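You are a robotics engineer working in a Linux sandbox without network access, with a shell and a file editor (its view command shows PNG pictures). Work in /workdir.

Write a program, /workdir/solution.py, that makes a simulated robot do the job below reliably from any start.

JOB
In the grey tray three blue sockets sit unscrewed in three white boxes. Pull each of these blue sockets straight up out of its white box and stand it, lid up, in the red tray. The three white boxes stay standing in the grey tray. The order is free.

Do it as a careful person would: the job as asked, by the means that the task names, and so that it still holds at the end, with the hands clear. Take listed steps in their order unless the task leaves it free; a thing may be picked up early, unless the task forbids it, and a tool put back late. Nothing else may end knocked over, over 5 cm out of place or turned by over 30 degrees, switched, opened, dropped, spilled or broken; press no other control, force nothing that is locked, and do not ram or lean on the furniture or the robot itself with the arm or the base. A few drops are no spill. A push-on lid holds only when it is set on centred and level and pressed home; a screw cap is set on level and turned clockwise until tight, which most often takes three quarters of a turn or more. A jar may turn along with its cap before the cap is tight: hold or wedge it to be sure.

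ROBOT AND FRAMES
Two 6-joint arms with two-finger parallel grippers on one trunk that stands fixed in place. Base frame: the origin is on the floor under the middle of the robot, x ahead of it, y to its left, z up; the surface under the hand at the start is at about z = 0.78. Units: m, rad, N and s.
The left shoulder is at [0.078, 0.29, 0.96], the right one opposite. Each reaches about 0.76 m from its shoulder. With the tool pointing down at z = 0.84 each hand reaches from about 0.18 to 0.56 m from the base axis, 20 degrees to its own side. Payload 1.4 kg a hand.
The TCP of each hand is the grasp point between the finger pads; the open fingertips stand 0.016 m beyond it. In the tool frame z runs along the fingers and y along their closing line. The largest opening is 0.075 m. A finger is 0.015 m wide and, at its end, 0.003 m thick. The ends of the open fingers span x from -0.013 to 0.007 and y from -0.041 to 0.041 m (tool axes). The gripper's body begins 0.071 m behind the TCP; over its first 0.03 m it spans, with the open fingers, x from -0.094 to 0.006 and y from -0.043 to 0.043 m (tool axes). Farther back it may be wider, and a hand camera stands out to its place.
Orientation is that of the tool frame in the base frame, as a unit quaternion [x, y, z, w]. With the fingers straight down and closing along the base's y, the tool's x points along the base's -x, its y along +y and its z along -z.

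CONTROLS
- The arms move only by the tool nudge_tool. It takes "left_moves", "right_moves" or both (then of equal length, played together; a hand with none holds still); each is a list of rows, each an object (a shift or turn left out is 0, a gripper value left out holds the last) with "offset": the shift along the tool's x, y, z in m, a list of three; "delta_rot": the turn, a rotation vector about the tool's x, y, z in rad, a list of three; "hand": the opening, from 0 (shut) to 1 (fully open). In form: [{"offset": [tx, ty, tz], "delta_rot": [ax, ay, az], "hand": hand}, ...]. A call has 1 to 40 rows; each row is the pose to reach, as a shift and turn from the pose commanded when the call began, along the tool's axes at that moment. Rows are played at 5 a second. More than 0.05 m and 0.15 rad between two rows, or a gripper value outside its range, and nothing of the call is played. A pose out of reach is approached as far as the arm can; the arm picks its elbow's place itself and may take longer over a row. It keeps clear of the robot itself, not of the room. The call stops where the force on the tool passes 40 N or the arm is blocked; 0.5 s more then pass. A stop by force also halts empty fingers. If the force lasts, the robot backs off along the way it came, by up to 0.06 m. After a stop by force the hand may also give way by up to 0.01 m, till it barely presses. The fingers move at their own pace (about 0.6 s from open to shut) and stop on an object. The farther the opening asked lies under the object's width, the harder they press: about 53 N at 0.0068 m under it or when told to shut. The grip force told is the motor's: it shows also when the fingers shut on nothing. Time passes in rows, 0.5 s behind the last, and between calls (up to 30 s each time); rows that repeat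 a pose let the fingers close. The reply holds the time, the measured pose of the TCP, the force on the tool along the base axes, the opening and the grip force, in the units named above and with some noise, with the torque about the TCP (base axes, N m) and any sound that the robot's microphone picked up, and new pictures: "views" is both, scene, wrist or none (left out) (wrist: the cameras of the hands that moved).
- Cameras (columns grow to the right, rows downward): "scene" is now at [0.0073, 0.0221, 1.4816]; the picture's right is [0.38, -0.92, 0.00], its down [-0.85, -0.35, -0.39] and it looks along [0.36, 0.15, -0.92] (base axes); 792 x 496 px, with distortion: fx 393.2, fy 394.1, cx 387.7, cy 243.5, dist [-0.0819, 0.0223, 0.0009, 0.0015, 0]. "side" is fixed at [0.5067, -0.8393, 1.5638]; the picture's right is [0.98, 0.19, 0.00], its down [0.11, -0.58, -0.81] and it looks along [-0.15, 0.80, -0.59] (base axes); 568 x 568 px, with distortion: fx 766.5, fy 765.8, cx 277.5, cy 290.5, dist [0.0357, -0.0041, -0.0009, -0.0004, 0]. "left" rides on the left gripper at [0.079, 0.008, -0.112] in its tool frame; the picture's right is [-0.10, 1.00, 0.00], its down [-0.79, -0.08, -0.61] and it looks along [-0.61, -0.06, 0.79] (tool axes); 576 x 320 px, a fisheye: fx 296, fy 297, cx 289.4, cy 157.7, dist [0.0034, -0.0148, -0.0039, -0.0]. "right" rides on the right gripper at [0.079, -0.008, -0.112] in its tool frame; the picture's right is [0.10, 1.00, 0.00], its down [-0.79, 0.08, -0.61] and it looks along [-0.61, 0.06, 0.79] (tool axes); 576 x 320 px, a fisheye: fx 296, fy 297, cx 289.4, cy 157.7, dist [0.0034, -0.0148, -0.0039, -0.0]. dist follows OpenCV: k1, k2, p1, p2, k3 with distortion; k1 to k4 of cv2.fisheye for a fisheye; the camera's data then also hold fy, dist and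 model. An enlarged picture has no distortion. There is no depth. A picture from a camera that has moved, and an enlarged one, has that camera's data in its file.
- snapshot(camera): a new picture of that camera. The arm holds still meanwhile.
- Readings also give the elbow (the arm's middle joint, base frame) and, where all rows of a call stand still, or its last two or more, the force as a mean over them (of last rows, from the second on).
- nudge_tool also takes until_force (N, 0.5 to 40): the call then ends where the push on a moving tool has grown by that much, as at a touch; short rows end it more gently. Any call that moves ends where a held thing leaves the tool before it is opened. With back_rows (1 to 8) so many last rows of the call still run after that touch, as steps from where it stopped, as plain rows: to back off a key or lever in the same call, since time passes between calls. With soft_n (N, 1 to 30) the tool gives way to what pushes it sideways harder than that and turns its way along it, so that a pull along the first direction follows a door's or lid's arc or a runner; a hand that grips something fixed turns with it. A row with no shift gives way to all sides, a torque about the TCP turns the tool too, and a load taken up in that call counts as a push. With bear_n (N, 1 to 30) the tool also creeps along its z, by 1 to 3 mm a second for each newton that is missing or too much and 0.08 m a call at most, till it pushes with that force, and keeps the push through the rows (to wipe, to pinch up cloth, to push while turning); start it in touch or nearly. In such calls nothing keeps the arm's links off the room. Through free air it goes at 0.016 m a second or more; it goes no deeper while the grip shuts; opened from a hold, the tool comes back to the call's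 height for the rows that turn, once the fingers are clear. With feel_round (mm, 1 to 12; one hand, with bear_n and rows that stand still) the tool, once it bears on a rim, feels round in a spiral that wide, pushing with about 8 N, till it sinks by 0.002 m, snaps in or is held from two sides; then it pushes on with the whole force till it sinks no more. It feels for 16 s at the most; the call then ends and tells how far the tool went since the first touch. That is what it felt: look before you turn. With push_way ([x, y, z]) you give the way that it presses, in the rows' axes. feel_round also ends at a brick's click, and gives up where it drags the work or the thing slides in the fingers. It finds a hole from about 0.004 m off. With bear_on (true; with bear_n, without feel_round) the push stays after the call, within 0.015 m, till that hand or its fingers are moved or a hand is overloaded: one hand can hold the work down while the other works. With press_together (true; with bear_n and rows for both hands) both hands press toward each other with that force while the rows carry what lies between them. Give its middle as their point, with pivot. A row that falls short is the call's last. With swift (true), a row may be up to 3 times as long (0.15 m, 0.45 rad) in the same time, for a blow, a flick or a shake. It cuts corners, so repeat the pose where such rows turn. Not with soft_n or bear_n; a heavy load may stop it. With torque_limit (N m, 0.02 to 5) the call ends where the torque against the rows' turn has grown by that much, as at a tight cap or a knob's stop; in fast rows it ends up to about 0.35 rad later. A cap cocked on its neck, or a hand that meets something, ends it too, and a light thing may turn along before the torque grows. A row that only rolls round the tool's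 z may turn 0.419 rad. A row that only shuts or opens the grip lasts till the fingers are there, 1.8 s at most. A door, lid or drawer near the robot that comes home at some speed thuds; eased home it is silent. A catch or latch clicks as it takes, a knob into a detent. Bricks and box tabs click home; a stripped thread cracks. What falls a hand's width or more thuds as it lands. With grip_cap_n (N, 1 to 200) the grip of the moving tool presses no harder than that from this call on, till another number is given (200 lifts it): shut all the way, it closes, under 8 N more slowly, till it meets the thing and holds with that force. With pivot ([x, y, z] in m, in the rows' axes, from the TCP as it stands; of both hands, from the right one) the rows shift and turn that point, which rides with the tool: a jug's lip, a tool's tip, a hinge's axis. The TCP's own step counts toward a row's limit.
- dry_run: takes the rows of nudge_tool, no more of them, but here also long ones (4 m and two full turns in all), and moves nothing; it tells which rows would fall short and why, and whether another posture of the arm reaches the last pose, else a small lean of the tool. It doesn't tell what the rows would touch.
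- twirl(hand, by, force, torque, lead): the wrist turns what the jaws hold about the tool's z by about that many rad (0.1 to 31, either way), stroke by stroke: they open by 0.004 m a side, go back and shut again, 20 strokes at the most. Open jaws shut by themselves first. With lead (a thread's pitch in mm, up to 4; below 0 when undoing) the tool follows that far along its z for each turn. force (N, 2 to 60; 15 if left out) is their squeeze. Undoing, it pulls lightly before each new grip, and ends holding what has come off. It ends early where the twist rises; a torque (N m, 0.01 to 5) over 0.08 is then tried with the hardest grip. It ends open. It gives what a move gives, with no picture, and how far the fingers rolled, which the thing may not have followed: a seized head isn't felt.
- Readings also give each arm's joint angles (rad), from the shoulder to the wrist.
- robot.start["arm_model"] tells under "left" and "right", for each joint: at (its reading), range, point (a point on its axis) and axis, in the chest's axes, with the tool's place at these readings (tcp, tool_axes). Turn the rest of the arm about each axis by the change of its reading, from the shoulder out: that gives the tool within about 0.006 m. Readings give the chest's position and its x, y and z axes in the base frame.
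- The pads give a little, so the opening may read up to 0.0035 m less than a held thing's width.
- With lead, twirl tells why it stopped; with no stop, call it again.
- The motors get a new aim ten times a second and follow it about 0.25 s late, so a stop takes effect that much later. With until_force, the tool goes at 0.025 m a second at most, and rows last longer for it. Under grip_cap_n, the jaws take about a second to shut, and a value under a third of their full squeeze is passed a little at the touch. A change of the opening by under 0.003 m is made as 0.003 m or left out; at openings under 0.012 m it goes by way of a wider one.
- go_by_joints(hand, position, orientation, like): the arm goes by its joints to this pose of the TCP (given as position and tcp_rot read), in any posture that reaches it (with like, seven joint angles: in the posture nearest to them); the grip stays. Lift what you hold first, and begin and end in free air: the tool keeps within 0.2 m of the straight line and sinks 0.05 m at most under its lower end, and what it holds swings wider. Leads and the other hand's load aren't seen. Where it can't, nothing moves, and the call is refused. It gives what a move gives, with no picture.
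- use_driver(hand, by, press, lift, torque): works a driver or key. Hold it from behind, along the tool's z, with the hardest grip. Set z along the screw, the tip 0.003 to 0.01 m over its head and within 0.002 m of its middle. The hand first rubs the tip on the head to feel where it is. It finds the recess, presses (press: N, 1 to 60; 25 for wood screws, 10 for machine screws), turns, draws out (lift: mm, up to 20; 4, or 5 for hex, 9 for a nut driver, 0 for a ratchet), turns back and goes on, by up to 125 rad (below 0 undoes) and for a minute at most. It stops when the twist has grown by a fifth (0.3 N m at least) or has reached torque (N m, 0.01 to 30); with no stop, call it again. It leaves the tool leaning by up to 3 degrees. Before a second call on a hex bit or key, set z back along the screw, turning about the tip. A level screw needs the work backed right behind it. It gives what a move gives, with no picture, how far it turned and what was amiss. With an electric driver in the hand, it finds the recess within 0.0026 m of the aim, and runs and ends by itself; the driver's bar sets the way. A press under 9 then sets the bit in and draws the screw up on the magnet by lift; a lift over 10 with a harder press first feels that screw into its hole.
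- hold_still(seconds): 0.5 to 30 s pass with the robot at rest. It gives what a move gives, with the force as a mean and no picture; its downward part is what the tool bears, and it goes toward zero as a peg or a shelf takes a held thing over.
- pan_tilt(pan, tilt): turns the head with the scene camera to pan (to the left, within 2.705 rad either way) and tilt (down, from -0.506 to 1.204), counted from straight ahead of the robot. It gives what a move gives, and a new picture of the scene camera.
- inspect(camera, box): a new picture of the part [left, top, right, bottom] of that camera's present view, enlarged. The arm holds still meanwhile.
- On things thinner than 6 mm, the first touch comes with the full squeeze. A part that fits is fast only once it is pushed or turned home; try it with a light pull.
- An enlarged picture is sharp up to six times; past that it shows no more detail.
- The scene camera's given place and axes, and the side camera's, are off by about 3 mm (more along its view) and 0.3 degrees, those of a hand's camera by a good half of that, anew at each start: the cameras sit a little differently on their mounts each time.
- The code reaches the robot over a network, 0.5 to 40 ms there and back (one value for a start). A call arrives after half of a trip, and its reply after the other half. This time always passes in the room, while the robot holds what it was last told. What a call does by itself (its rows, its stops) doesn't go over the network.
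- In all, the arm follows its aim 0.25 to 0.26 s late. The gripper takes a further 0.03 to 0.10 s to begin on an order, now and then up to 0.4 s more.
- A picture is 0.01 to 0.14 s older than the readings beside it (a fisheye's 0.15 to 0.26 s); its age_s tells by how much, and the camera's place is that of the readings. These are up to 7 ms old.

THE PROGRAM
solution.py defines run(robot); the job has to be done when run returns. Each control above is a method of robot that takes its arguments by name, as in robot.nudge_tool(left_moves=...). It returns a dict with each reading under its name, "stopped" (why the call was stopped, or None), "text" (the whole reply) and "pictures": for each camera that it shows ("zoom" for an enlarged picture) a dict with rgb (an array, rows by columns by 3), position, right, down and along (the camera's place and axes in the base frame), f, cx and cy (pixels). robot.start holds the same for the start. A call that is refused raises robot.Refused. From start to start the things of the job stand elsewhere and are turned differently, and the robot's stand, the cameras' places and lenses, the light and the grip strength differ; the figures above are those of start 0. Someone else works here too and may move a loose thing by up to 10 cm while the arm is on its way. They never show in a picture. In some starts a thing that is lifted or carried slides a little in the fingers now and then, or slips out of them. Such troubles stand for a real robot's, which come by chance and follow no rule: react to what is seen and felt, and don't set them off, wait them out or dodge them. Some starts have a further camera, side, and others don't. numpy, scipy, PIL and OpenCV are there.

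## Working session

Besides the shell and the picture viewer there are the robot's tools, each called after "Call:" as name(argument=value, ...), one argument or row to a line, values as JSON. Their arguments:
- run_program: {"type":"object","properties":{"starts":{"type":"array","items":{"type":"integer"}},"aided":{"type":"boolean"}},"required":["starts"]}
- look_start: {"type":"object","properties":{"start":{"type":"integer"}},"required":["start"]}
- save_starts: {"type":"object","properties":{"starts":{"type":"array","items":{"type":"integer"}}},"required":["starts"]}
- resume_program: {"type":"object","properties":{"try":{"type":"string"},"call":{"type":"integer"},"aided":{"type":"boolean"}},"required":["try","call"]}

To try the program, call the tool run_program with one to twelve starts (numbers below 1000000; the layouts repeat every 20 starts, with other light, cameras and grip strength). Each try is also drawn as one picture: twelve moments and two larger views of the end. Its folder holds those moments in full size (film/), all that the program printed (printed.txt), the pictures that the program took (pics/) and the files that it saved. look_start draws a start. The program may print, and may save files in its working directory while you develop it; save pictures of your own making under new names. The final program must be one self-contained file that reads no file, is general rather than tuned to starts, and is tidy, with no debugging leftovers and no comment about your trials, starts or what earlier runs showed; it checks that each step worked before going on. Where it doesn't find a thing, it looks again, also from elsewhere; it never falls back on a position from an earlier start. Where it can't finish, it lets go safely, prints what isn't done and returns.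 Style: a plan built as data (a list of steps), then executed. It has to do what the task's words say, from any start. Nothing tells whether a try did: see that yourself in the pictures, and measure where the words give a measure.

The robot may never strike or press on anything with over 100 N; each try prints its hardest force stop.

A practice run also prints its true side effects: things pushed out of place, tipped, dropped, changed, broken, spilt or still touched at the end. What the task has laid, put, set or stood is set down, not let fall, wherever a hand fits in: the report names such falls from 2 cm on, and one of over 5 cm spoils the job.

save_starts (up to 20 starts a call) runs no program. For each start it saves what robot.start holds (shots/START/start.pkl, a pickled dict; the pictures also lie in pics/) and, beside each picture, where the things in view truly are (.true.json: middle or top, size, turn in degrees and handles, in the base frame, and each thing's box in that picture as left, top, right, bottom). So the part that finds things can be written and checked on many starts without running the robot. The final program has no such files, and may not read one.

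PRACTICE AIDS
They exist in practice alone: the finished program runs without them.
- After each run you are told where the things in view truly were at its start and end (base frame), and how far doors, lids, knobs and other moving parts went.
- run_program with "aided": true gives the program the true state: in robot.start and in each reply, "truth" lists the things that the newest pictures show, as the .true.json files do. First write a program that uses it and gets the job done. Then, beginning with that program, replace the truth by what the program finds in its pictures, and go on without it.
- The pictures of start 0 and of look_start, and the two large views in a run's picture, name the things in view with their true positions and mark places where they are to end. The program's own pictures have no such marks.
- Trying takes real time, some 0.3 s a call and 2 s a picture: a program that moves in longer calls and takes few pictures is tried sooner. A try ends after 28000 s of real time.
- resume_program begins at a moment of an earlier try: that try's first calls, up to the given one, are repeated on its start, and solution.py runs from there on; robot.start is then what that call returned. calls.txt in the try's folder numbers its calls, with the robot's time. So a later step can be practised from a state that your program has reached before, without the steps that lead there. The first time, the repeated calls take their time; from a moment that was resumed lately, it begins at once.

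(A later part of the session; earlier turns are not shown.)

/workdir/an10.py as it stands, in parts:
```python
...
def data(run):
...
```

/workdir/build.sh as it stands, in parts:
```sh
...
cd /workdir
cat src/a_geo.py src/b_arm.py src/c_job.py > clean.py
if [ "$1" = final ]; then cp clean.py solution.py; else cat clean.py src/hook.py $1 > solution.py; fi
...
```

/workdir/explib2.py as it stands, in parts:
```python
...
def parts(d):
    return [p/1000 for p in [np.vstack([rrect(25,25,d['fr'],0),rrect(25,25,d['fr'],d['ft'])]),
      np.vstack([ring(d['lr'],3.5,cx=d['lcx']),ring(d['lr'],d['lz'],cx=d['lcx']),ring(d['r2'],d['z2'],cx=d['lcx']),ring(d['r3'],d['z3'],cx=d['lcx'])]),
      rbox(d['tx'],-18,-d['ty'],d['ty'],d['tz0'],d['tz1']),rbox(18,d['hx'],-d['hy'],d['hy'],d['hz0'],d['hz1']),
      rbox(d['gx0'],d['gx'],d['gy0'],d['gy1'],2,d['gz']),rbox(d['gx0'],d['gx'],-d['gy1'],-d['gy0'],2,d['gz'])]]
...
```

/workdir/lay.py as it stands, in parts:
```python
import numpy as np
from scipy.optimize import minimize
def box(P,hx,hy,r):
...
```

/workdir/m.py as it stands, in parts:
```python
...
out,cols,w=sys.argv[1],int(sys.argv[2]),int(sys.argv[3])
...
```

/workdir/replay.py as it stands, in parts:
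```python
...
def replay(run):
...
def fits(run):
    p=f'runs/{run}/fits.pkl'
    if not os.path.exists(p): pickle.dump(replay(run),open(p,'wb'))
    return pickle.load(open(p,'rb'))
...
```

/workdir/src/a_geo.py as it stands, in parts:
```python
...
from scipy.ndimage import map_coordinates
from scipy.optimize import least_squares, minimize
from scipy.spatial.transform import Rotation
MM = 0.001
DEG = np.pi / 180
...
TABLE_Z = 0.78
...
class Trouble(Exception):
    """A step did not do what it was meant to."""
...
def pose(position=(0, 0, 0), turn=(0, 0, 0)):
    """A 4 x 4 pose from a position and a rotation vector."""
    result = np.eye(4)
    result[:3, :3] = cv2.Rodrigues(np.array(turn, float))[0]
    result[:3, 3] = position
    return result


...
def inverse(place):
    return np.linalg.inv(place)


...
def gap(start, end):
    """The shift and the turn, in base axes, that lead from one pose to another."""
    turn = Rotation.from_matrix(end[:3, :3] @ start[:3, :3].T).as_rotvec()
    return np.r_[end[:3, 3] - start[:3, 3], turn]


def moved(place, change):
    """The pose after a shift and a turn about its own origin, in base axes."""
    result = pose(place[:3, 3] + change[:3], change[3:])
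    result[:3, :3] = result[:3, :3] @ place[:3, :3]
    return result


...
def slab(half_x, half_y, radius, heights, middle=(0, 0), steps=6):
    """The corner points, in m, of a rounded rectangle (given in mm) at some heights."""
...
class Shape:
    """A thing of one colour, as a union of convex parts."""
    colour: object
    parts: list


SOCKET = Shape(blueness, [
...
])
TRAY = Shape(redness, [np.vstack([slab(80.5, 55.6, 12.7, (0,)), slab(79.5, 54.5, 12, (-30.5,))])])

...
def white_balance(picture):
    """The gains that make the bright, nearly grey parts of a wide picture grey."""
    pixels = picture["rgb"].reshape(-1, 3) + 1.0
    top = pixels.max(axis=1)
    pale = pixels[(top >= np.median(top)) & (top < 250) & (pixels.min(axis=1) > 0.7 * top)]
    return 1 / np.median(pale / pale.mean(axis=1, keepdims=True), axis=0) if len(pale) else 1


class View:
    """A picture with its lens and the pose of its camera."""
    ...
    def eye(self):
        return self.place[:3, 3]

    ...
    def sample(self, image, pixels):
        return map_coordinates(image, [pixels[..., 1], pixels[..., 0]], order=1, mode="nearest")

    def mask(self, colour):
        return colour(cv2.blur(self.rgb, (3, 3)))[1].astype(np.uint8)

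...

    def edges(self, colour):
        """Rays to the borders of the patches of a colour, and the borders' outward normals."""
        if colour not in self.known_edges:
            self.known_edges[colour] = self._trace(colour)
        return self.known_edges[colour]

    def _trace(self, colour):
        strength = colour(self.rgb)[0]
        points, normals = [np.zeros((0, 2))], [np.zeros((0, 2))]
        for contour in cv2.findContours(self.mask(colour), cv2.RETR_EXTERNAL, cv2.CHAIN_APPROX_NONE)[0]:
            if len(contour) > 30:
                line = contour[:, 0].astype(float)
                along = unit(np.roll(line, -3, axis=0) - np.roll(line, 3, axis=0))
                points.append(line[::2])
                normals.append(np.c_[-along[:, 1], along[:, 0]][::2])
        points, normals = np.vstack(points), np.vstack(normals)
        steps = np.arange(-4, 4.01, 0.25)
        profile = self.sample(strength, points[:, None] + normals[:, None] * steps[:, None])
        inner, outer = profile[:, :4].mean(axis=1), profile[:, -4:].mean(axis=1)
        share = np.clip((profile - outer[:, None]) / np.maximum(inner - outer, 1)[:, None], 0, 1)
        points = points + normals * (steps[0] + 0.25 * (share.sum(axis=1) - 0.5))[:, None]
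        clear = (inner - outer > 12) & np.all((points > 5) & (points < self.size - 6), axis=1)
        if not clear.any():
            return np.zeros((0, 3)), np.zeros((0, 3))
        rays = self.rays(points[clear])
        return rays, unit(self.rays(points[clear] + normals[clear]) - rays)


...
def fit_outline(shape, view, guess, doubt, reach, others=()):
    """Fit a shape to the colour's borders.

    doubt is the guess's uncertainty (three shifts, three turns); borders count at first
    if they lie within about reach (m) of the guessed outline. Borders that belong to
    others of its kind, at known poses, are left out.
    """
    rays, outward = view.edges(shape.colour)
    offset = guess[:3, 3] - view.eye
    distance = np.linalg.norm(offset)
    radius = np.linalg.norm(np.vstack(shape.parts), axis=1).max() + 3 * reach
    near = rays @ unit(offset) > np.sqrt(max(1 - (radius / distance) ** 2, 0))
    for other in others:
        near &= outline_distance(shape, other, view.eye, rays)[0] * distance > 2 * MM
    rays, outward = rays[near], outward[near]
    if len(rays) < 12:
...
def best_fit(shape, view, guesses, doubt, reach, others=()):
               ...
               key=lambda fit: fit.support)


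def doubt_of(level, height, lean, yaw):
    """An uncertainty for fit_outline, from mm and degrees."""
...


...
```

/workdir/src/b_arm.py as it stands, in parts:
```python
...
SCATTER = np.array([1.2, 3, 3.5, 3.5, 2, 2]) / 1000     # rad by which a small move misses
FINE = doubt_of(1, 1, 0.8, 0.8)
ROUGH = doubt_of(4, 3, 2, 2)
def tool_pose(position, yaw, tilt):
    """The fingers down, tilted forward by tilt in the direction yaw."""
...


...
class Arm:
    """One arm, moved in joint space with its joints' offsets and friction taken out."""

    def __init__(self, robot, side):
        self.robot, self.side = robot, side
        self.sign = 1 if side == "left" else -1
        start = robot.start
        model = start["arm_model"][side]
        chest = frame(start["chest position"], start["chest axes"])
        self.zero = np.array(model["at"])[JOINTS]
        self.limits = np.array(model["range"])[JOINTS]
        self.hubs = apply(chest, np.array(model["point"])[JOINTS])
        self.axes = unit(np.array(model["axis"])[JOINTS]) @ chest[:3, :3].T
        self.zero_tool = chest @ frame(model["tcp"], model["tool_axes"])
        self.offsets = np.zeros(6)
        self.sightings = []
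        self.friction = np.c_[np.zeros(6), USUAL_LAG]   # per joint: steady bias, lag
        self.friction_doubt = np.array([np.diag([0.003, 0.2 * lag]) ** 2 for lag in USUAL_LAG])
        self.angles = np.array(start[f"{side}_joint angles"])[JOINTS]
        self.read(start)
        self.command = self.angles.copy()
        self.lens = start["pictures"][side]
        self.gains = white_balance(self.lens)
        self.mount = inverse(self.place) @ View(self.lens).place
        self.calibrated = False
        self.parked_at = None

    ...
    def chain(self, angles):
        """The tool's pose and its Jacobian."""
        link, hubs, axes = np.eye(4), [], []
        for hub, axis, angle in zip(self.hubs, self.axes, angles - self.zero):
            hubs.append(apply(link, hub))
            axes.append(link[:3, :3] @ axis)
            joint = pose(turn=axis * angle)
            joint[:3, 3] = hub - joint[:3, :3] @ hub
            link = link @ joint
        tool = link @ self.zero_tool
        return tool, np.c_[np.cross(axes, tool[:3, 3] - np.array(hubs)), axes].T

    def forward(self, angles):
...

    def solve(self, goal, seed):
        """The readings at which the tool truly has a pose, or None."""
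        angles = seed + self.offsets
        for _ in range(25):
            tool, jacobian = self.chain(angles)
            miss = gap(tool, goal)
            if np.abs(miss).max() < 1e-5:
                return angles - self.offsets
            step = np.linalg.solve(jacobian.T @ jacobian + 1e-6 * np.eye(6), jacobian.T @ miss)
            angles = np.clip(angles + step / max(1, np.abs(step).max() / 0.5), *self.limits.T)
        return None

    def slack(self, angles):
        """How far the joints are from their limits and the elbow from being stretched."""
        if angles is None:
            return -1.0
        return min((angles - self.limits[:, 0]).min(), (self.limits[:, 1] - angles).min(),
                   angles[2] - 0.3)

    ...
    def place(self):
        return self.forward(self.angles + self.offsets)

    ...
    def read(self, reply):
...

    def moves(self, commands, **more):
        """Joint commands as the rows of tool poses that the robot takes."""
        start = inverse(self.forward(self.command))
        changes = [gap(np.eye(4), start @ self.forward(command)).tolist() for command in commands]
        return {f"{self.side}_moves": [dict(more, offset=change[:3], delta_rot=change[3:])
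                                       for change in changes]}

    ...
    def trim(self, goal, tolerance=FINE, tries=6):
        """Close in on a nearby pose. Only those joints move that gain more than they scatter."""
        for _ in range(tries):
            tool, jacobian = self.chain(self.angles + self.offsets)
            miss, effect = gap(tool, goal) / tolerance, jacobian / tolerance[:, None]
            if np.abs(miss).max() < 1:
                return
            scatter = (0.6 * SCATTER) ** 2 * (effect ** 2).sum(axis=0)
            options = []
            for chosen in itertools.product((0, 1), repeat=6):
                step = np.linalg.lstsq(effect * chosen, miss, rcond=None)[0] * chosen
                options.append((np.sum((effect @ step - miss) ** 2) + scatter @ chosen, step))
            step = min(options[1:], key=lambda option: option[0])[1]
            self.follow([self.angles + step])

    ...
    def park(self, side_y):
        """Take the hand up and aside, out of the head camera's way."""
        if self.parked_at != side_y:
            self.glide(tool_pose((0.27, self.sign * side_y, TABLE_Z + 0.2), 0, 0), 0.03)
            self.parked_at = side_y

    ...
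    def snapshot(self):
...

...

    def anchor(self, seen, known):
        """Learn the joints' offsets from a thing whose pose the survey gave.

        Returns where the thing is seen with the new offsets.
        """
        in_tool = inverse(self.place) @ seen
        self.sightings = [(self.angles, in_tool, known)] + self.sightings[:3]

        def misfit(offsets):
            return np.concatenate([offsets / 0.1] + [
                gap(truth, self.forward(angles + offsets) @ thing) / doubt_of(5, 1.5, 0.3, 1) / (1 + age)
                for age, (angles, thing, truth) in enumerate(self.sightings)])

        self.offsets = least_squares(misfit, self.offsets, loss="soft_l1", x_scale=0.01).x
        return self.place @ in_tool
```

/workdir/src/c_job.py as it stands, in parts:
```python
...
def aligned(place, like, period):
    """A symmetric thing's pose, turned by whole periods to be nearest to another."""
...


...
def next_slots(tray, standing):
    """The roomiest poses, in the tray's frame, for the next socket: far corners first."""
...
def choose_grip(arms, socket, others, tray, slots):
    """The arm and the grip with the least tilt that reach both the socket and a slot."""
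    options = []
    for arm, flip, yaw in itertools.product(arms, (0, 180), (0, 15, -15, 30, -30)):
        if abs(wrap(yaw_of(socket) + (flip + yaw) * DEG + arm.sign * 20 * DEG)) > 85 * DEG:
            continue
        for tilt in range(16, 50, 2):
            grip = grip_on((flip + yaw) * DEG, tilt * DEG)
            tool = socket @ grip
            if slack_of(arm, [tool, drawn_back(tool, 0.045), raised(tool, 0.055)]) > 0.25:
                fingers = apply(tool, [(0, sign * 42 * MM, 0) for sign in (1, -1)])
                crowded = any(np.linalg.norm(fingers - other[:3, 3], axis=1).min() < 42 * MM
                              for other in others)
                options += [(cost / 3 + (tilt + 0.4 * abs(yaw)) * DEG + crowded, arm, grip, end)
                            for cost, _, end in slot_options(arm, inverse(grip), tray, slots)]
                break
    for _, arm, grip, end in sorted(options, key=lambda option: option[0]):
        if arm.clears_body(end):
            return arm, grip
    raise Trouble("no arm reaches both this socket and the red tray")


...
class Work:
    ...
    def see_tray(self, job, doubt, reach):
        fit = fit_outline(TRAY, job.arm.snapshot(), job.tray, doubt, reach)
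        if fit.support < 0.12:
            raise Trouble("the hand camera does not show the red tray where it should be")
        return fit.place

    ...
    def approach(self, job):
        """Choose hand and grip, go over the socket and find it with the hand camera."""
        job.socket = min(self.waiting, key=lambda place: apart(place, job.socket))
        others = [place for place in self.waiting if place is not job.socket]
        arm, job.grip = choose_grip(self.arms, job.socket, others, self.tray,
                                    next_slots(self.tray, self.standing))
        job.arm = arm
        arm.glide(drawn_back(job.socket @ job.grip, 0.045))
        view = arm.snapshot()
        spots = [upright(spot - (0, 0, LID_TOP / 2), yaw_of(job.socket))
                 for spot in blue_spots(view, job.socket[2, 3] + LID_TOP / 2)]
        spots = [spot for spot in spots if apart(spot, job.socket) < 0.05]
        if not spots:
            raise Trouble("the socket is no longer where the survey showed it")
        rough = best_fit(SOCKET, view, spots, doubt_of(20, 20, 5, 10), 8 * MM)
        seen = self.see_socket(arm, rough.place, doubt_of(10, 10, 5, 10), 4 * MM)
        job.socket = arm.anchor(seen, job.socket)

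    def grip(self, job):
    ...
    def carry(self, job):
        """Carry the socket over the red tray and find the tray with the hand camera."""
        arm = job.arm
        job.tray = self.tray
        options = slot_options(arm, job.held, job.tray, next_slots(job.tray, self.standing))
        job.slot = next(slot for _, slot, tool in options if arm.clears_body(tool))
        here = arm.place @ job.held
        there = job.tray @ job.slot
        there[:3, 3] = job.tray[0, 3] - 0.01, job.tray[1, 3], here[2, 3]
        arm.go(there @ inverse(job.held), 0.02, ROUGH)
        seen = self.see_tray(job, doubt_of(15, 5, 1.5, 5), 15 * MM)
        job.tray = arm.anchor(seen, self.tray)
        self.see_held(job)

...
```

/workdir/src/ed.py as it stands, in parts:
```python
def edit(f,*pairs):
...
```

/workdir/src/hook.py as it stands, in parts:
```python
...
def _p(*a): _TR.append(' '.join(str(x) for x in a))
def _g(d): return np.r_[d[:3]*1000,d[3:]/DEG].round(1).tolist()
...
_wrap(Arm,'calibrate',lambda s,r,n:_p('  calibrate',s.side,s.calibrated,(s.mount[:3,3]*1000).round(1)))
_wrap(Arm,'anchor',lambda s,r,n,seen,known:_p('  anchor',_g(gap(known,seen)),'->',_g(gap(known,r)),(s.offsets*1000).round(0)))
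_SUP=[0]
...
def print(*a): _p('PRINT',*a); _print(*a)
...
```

```bash
cd /workdir && cat > an11.py <<'E'
import sys
from an10 import *
def pred(a,q,x,kind):
    R,J=a.chain(q); M=R[:3,:3]
    if kind=='joint': return a.forward(q+x[:6])
    if kind=='tool': return R@pose(x[:3],x[3:6])
    if kind=='Jtool': return a.forward(q+np.linalg.solve(J,np.r_[M@x[:3],M@x[3:6]]))
    if kind=='Jbase': return a.forward(q+np.linalg.solve(J,x[:6]))
    if kind=='Jtool+j': return a.forward(q+x[3:9]+np.linalg.solve(J,np.r_[0,0,0,M@x[:3]]))
    if kind=='Jbase+j': return a.forward(q+x[3:9]+np.linalg.solve(J,np.r_[0,0,0,x[:3]]))
    if kind=='tool+j': return a.forward(q+x[3:9])@pose((0,0,0),x[:3])
    if kind=='Jarm+j':
        Z=pose(turn=(0,0,-q[0]))[:3,:3]; return a.forward(q+x[3:9]+np.linalg.solve(J,np.r_[0,0,0,Z@x[:3]]))
if __name__=='__main__':
  for run in sys.argv[1:]:
    D=data(run)
    for side in('left','right'):
        d=[x for x in D if x[1]==side]
        if len(d)<4: continue
        print(run,side,len(d))
        for kind in('joint','tool','Jtool','Jbase','tool+j','Jtool+j','Jbase+j','Jarm+j'):
            n=9 if '+' in kind else 6
            def res(x): return np.concatenate([gap(pred(a,q,x,kind)@it,K)/doubt_of(1,1,.3,.3) for _,_,_,q,it,K,a in d]+[x[3:]/0.03 if n==9 else x/1])
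            s=least_squares(res,np.zeros(n),x_scale=0.01); r=s.fun[:6*len(d)].reshape(-1,6)
            print('  ',kind,'rms',np.sqrt((r**2).mean(0)).round(1),'tot',np.sqrt((r**2).mean()).round(2),(s.x*1000).round(0))
E
python an11.py 010_start57 010_start54 010_start45 010_start48 2>&1 | grep -v -E "Starting|stand in|replay"
```

```text
010_start57 left 4
   joint rms [8.8 5.2 3.9 0.9 1.6 0.3] tot 4.54 [  24. -170.  312. -231.   25.   11.]
   tool rms [4.  2.4 2.1 0.4 0.5 0.2] tot 2.12 [   8.   -5.   -4.   29. -101.   -0.]
   Jtool rms [0.9 0.6 0.5 0.4 0.5 0.2] tot 0.54 [ -1.  -9.  -4.  25. -98.   1.]
   Jbase rms [1.  0.6 0.6 0.3 0.5 0.2] tot 0.58 [ -0.  -9.   4. -24. -97.  -9.]
   tool+j rms [2.7 1.8 1.4 0.3 0.4 0.2] tot 1.46 [  48. -130.  -31.   20.   49. -103.   93.    9.   -7.]
   Jtool+j rms [0.7 0.7 0.6 0.2 0.4 0.2] tot 0.49 [ 12. -79. -11.  16. -13.   9. -19.  -1.   1.]
   Jbase+j rms [0.6 0.6 0.6 0.2 0.4 0.2] tot 0.49 [-10. -80.  -2.  15. -13.   9. -18.  -3.   9.]
   Jarm+j rms [0.6 0.6 0.6 0.1 0.4 0.2] tot 0.48 [ 27. -76.   3.  15. -12.   9. -18.  -4.   4.]
010_start57 right 6
   joint rms [0.4 0.3 1.2 0.6 0.4 0.8] tot 0.68 [ 22.   7.  -6. -13.  52. -38.]
   tool rms [0.7 0.4 1.2 0.5 0.6 0.9] tot 0.75 [ -2.   2.   2.  26. -42. -57.]
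   Jtool rms [0.7 0.4 1.2 0.5 0.5 0.9] tot 0.74 [ -2.   2.   2.  26. -42. -57.]
   Jbase rms [0.6 0.6 1.1 0.9 1.2 0.9] tot 0.91 [  2.   2.  -2. -35. -47.  48.]
   tool+j rms [0.6 0.2 1.2 0.5 0.4 0.8] tot 0.7 [ 13. -14. -50.  11.   3.   0. -14.  31.   2.]
   Jtool+j rms [0.6 0.2 1.2 0.5 0.4 0.8] tot 0.69 [ 13. -15. -50.  11.   3.   1. -15.  30.   2.]
   Jbase+j rms [0.5 0.3 1.2 0.3 0.5 0.8] tot 0.68 [-10. -12.  36.  16.   8.  -8.  -7.  43.  -4.]
   Jarm+j rms [0.4 0.3 1.2 0.2 0.5 0.8] tot 0.66 [  3.  -7.  31.  19.   9. -10.  -5.  50.  -8.]
010_start54 left 7
   joint rms [0.8 0.7 0.5 0.8 0.4 0.5] tot 0.63 [ 12. -13.  27. -28.  32.  27.]
   tool rms [0.6 0.4 0.7 0.8 0.7 0.6] tot 0.64 [ -0.  -2.  -0. -18. -27. -19.]
   Jtool rms [0.5 0.4 0.7 0.8 0.7 0.6] tot 0.63 [ -0.  -2.   0. -19. -27. -18.]
   Jbase rms [0.4 0.5 0.7 0.6 0.8 0.7] tot 0.62 [  0.  -2.   0.   6. -28.  24.]
   tool+j rms [0.4 0.5 0.7 0.7 0.4 0.5] tot 0.56 [  1. -13. -24.  12.   4.  -6.   0.  28.   5.]
   Jtool+j rms [0.4 0.5 0.7 0.7 0.4 0.5] tot 0.56 [ -1. -14. -23.  11.   4.  -6.  -0.  26.   5.]
   Jbase+j rms [0.4 0.5 0.7 0.5 0.4 0.5] tot 0.51 [ -7. -16.  13.  10.   5.  -9.   3.  24.  14.]
   Jarm+j rms [0.3 0.5 0.7 0.7 0.4 0.5] tot 0.54 [ -1. -14.  -4.  12.   4.  -6.   1.  35.  30.]
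010_start45 left 13
   joint rms [2.2 3.7 2.3 1.3 1.5 0.8] tot 2.17 [-10.  26. -29.  44.  -4. -53.]
   tool rms [1.8 3.3 2.5 1.8 1.1 1.3] tot 2.11 [  3.   8.   5. -19.  43.  53.]
   Jtool rms [1.7 3.4 2.5 1.8 1.1 1.3] tot 2.13 [  3.   8.   6. -20.  42.  53.]
   Jbase rms [2.  3.2 2.5 2.7 2.3 0.6] tot 2.34 [  2.   8.  -7.  48.  37. -37.]
   tool+j rms [1.5 3.1 2.5 1.5 0.7 1.1] tot 1.92 [ 10.  32.  11.  -3.  12.   0.  10.  20. -41.]
   Jtool+j rms [1.7 3.2 2.5 1.5 0.8 1.1] tot 1.96 [  7.  29.  17.  -5.  13.  -1.  11.  17. -35.]
   Jbase+j rms [1.8 3.4 2.3 1.6 1.1 0.6] tot 2.0 [ 16.  17. -17. -10.  14.  -4.  15.  -0. -36.]
   Jarm+j rms [1.6 2.9 2.6 1.1 0.8 0.8] tot 1.84 [ -6.  35. -19.  -7.   7.  11.  -2.  11. -36.]
010_start48 left 6
   joint rms [1.7 1.6 2.3 0.3 2.  0.8] tot 1.62 [ -6.  29. -27.  36.  12. -42.]
   tool rms [1.4 0.6 0.4 1.7 0.8 0.9] tot 1.07 [  5.   7.   6. -23.  41.  43.]
   Jtool rms [1.5 0.7 0.4 1.7 0.8 0.9] tot 1.1 [  5.   7.   7. -24.  40.  42.]
   Jbase rms [1.  0.2 0.3 0.4 3.  0.8] tot 1.34 [  2.   7.  -9.  53.  28. -19.]
   tool+j rms [0.7 0.6 1.7 1.5 1.  0.8] tot 1.13 [ -2.  32.  16.  -6.  16.   5.  -9.  16. -30.]
   Jtool+j rms [0.7 0.6 1.8 1.5 1.1 0.9] tot 1.16 [ -2.  32.  17.  -6.  16.   6. -10.  17. -29.]
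   Jbase+j rms [0.5 0.4 1.4 0.7 1.  0.7] tot 0.84 [-10.  54.   6.   5.  12.  20. -31.  42. -59.]
   Jarm+j rms [0.4 0.4 1.4 0.3 0.9 0.8] tot 0.8 [-36.  44.  11.   4.  11.  22. -34.  38. -64.]
010_start48 right 11
   joint rms [2.5 5.4 1.2 1.2 1.3 0.7] tot 2.6 [-19.  41. -49.  75.   8.  40.]
   tool rms [3.4 4.6 1.7 3.1 3.  1.1] tot 3.04 [  3. -12.  10.  56.  49.  33.]
   Jtool rms [3.1 4.7 1.7 3.1 3.  1.2] tot 3.02 [  3. -11.  10.  55.  50.  33.]
   Jbase rms [3.  4.7 1.4 3.5 2.9 1. ] tot 3.0 [  4. -11. -10. -31.  50. -56.]
   tool+j rms [2.2 4.7 0.6 2.2 1.  0.8] tot 2.39 [  7.  29. -81. -18.  10.  14.  19.  22. 112.]
   Jtool+j rms [2.3 5.  0.7 2.1 1.3 0.8] tot 2.49 [  9.  24. -23. -17.  19.  -1.  27.  16.  57.]
   Jbase+j rms [2.3 4.8 0.7 1.9 1.3 0.6] tot 2.41 [-49.  24.  63. -19.  11.  12.  19.  20. 109.]
   Jarm+j rms [2.4 5.3 0.9 1.2 1.7 0.8] tot 2.58 [ -4.  -6.  -5. -21.  37. -41.  67.   1.  37.]
```

```bash
cd /workdir/src && cat ed.py && python - <<'E'
from ed import *
edit('b_arm.py',
'''    """One arm, moved in joint space with its joints' offsets and friction taken out."""''',
'''    """One arm, moved in joint space with its friction and its readings' error taken out."""''',
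'''        self.offsets = np.zeros(6)
        self.sightings = []
''','''        self.error = np.eye(4)                          # the true tool in the frame of the read one
        self.anchored = False
''',
'''        """The tool's pose and its Jacobian."""''','''        """The tool's true pose and its Jacobian."""''',
'''        tool = link @ self.zero_tool
''','''        tool = link @ self.zero_tool @ self.error
''',
'''        """The readings at which the tool truly has a pose, or None."""
        angles = seed + self.offsets
        for _ in range(25):''','''        """The joint angles at which the tool has a pose, or None."""
        angles = seed
        for _ in range(25):''',
'''                return angles - self.offsets
''','''                return angles
''',
'''                   angles[2] - 0.3)''','''                   angles[2] - STRETCHED)''',
'''        return self.forward(self.angles + self.offsets)''','''        return self.forward(self.angles)''',
'''        start = inverse(self.forward(self.command))
        changes = [gap(np.eye(4), start @ self.forward(command)).tolist() for command in commands]
''','''        start = self.error @ inverse(self.forward(self.command))
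        changes = [gap(np.eye(4), start @ self.forward(command) @ inverse(self.error)).tolist()
                   for command in commands]
''',
'''            tool, jacobian = self.chain(self.angles + self.offsets)''','''            tool, jacobian = self.chain(self.angles)''',
'''tool_pose((0.27, self.sign * side_y, TABLE_Z + 0.2), 0, 0), 0.03)''','''tool_pose((0.29, self.sign * side_y, TABLE_Z + 0.2), 0, 12 * DEG), 0.03)''',
'''FINE = doubt_of(1, 1, 0.8, 0.8)''','''STRETCHED = 0.62                                # below this elbow angle the readings are no guide
FINE = doubt_of(1, 1, 0.8, 0.8)''')
s=open('b_arm.py').read()
i=s.index('    def anchor(self')
s=s[:i]+'''    def anchor(self, seen, known):
        """Correct the readings by a thing that the hand camera shows and the survey knows."""
        plausible = doubt_of(16, 12, 3.5, 4) if self.anchored else doubt_of(28, 22, 9, 10)
        if np.any(np.abs(gap(known, seen)) > plausible):
            raise Trouble("something is no longer where the survey showed it")
        self.error = self.error @ inverse(self.place) @ known @ inverse(seen) @ self.place
        self.anchored = True
'''
open('b_arm.py','w').write(s)
edit('a_geo.py',
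'from scipy.optimize import least_squares, minimize','from scipy.optimize import minimize',
'''    """A thing of one colour, as a union of convex parts."""
    colour: object
    parts: list
''','''    """A thing of one colour, as a union of convex parts."""
    colour: object
    parts: list
    hidden_by: object = None    # the colour of things that stand in front of it
''',
'''TRAY = Shape(redness, [np.vstack([slab(80.5, 55.6, 12.7, (0,)), slab(79.5, 54.5, 12, (-30.5,))])])''',
'''TRAY = Shape(redness, [np.vstack([slab(80.5, 55.6, 12.7, (0,)), slab(79.5, 54.5, 12, (-30.5,))])], blueness)''',
'''    def edges(self, colour):
        """Rays to the borders of the patches of a colour, and the borders' outward normals."""
        if colour not in self.known_edges:
            self.known_edges[colour] = self._trace(colour)
        return self.known_edges[colour]

    def _trace(self, colour):''','''    def edges(self, shape):
        """Rays to the borders of the patches of a shape's colour, and their outward normals."""
        if shape.colour not in self.known_edges:
            self.known_edges[shape.colour] = self._trace(shape.colour, shape.hidden_by)
        return self.known_edges[shape.colour]

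    def _trace(self, colour, hidden_by):''',
'''        if not clear.any():''','''        if hidden_by:
            clear &= self.sample(cv2.dilate(self.mask(hidden_by), np.ones((9, 9))), points) == 0
        if not clear.any():''',
'view.edges(shape.colour)','view.edges(shape)')
edit('c_job.py',
'''        fit = fit_outline(TRAY, job.arm.snapshot(), job.tray, doubt, reach)
        if fit.support < 0.12:''','''        guesses = [job.tray @ pose((x, y, 0)) for x in (0, -reach, reach) for y in (0, -reach, reach)]
        fit = best_fit(TRAY, job.arm.snapshot(), guesses if reach > 5 * MM else guesses[:1], doubt, reach)
        if fit.support < 0.2:''',
'''        job.socket = arm.anchor(seen, job.socket)
''','''        job.socket = aligned(job.socket, seen, np.pi)
        arm.anchor(seen, job.socket)
        _, job.grip = choose_grip([arm], job.socket, others, self.tray, slots)
''',
'''        arm, job.grip = choose_grip(self.arms, job.socket, others, self.tray,
                                    next_slots(self.tray, self.standing))
''','''        slots = next_slots(self.tray, self.standing)
        arm, job.grip = choose_grip(self.arms, job.socket, others, self.tray, slots)
''',
'''        seen = self.see_tray(job, doubt_of(15, 5, 1.5, 5), 15 * MM)
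        job.tray = arm.anchor(seen, self.tray)
''','''        arm.anchor(self.see_tray(job, doubt_of(10, 4, 1, 2), 10 * MM), job.tray)
''',
'for tilt in range(16, 50, 2):','for tilt in range(16, 54, 2):')
edit('hook.py',
'''_p('  anchor',_g(gap(known,seen)),'->',_g(gap(known,r)),(s.offsets*1000).round(0)))''','''_p('  anchor',_g(gap(known,seen)),'E',_g(gap(np.eye(4),s.error))))''')
E
cd .. && ./build.sh && cat > t4.py <<'E'
# tray fit convergence from perturbed guesses on logged hand pictures
import sys,pickle
from clean import *
import replay
rng=np.random.default_rng(0)
for run in sys.argv[1:]:
    F=replay.fits(run); st,C=pickle.load(open(f'runs/{run}/log.pkl','rb'))
    for f in F:
        if f['shape']=='T' and C[f['call']-1][0]=='snapshot':
            side=C[f['call']-1][1]['camera']; v=View(f['pic'],white_balance(st['pictures'][side]),f['cam'])
            def fit(g):
                gs=[g@pose((x,y,0)) for x in(0,-.01,.01) for y in(0,-.01,.01)]
                return best_fit(TRAY,v,gs,doubt_of(10,4,1,2),10*MM)
            base=fit(f['guess']); E=[]
            for _ in range(6):
                r=fit(moved(base.place,rng.normal(size=6)*doubt_of(8,3,0.7,1.5))); E.append(gap(base.place,r.place))
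            E=np.abs(E).max(0)
            print(run,f['call'],round(f['support'],2),round(base.support,2),'shift',(gap(f['guess'],base.place)[:3]*1000).round(1),'max dev',(E[:3]*1000).round(1),(E[3:]/DEG).round(1))
E
python t4.py 010_start54 010_start45 010_start48
```

```text
def edit(f,*pairs):
    s=open('/workdir/src/'+f).read()
    for a,b in zip(pairs[::2],pairs[1::2]):
        assert s.count(a)==1,(f,s.count(a),a[:70]); s=s.replace(a,b)
    open('/workdir/src/'+f,'w').write(s)
def between(f,start,end,new):
    s=open('/workdir/src/'+f).read(); assert s.count(start)==1,(start,s.count(start))
    i=s.index(start); j=s.index(end,i) if end else len(s)
    open('/workdir/src/'+f,'w').write(s[:i]+new+s[j:])
1047 solution.py
010_start54 21 0.48 0.47 shift [0.5 1.4 0.5] max dev [0.1 0.  0. ] [0.1 0.  0. ]
010_start54 26 0.48 0.48 shift [-0.5  0.3  0.4] max dev [0.1 0.  0.1] [0.1 0.  0. ]
010_start54 30 0.47 0.47 shift [-0.2 -0.7 -0. ] max dev [0.1 0.  0.1] [0.1 0.  0. ]
010_start54 55 0.24 0.31 shift [0.4 2.9 1.9] max dev [0.4 0.6 0.1] [0.5 0.2 0. ]
010_start54 59 0.13 0.29 shift [26.6 -6.6 -0.7] max dev [0.2 0.1 0.2] [0.2 0.2 0.2]
010_start54 62 0.14 0.36 shift [25.7 -8.1  0. ] max dev [0. 0. 0.] [0.1 0.  0.1]
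010_start45 23 0.5 0.5 shift [-1.1 -5.9  4.1] max dev [0.2 0.1 0. ] [0.1 0.2 0. ]
010_start45 27 0.48 0.48 shift [-0.3  2.2 -1.7] max dev [0.  0.1 0.1] [0.1 0.  0. ]
010_start45 30 0.48 0.48 shift [ 0.2 -0.  -0.3] max dev [0.1 0.1 0.2] [0.3 0.  0. ]
010_start45 58 0.37 0.36 shift [-2.3 -6.   3.7] max dev [0.7 0.8 0.3] [0.9 0.2 0. ]
010_start45 62 0.27 0.27 shift [-0.4  1.6 -2. ] max dev [0.7 0.3 0.3] [0.3 0.2 0. ]
010_start45 65 0.29 0.3 shift [-0.2  0.3  0.3] max dev [0.2 0.2 0.1] [0.3 0.2 0.1]
010_start45 90 0.29 0.28 shift [-1.2 -4.   5.2] max dev [0.2 0.1 0.1] [0.2 0.2 0.2]
010_start45 95 0.42 0.41 shift [-1.1 -0.6  0.9] max dev [0.1 0.  0.1] [0.2 0.2 0. ]
010_start45 100 0.45 0.45 shift [-0.6  0.2 -1.4] max dev [0.1 0.  0. ] [0.  0.1 0. ]
010_start48 25 0.4 0.4 shift [0.4 4.6 3. ] max dev [0.2 0.1 0.1] [0.3 0.1 0. ]
010_start48 29 0.3 0.3 shift [-2.  -2.7 -1.8] max dev [0.4 0.3 0.3] [0.7 0.2 0.1]
010_start48 32 0.33 0.33 shift [0.2 0.6 0.2] max dev [0.2 0.3 0.3] [0.6 0.1 0. ]
010_start48 63 0.36 0.35 shift [-2.9  7.2  2.5] max dev [1.1 0.6 0.4] [1.3 0.1 0. ]
010_start48 67 0.62 0.61 shift [-2.1  2.5 -0.7] max dev [0.  0.  0.1] [0.1 0.1 0. ]
010_start48 71 0.74 0.73 shift [ 1.2 -0.1  0.3] max dev [0. 0. 0.] [0.  0.1 0. ]
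010_start48 97 0.32 0.3 shift [ 4.9 -6.4  8.9] max dev [0.1 0.3 0.2] [0.2 0.2 0.3]
010_start48 102 0.35 0.35 shift [-0.7  0.  -1.6] max dev [0.1 0.  0.1] [0.1 0.1 0.1]
010_start48 108 0.36 0.36 shift [-0.7  0.3 -0.2] max dev [0.1 0.  0.1] [0.1 0.2 0.1]
```

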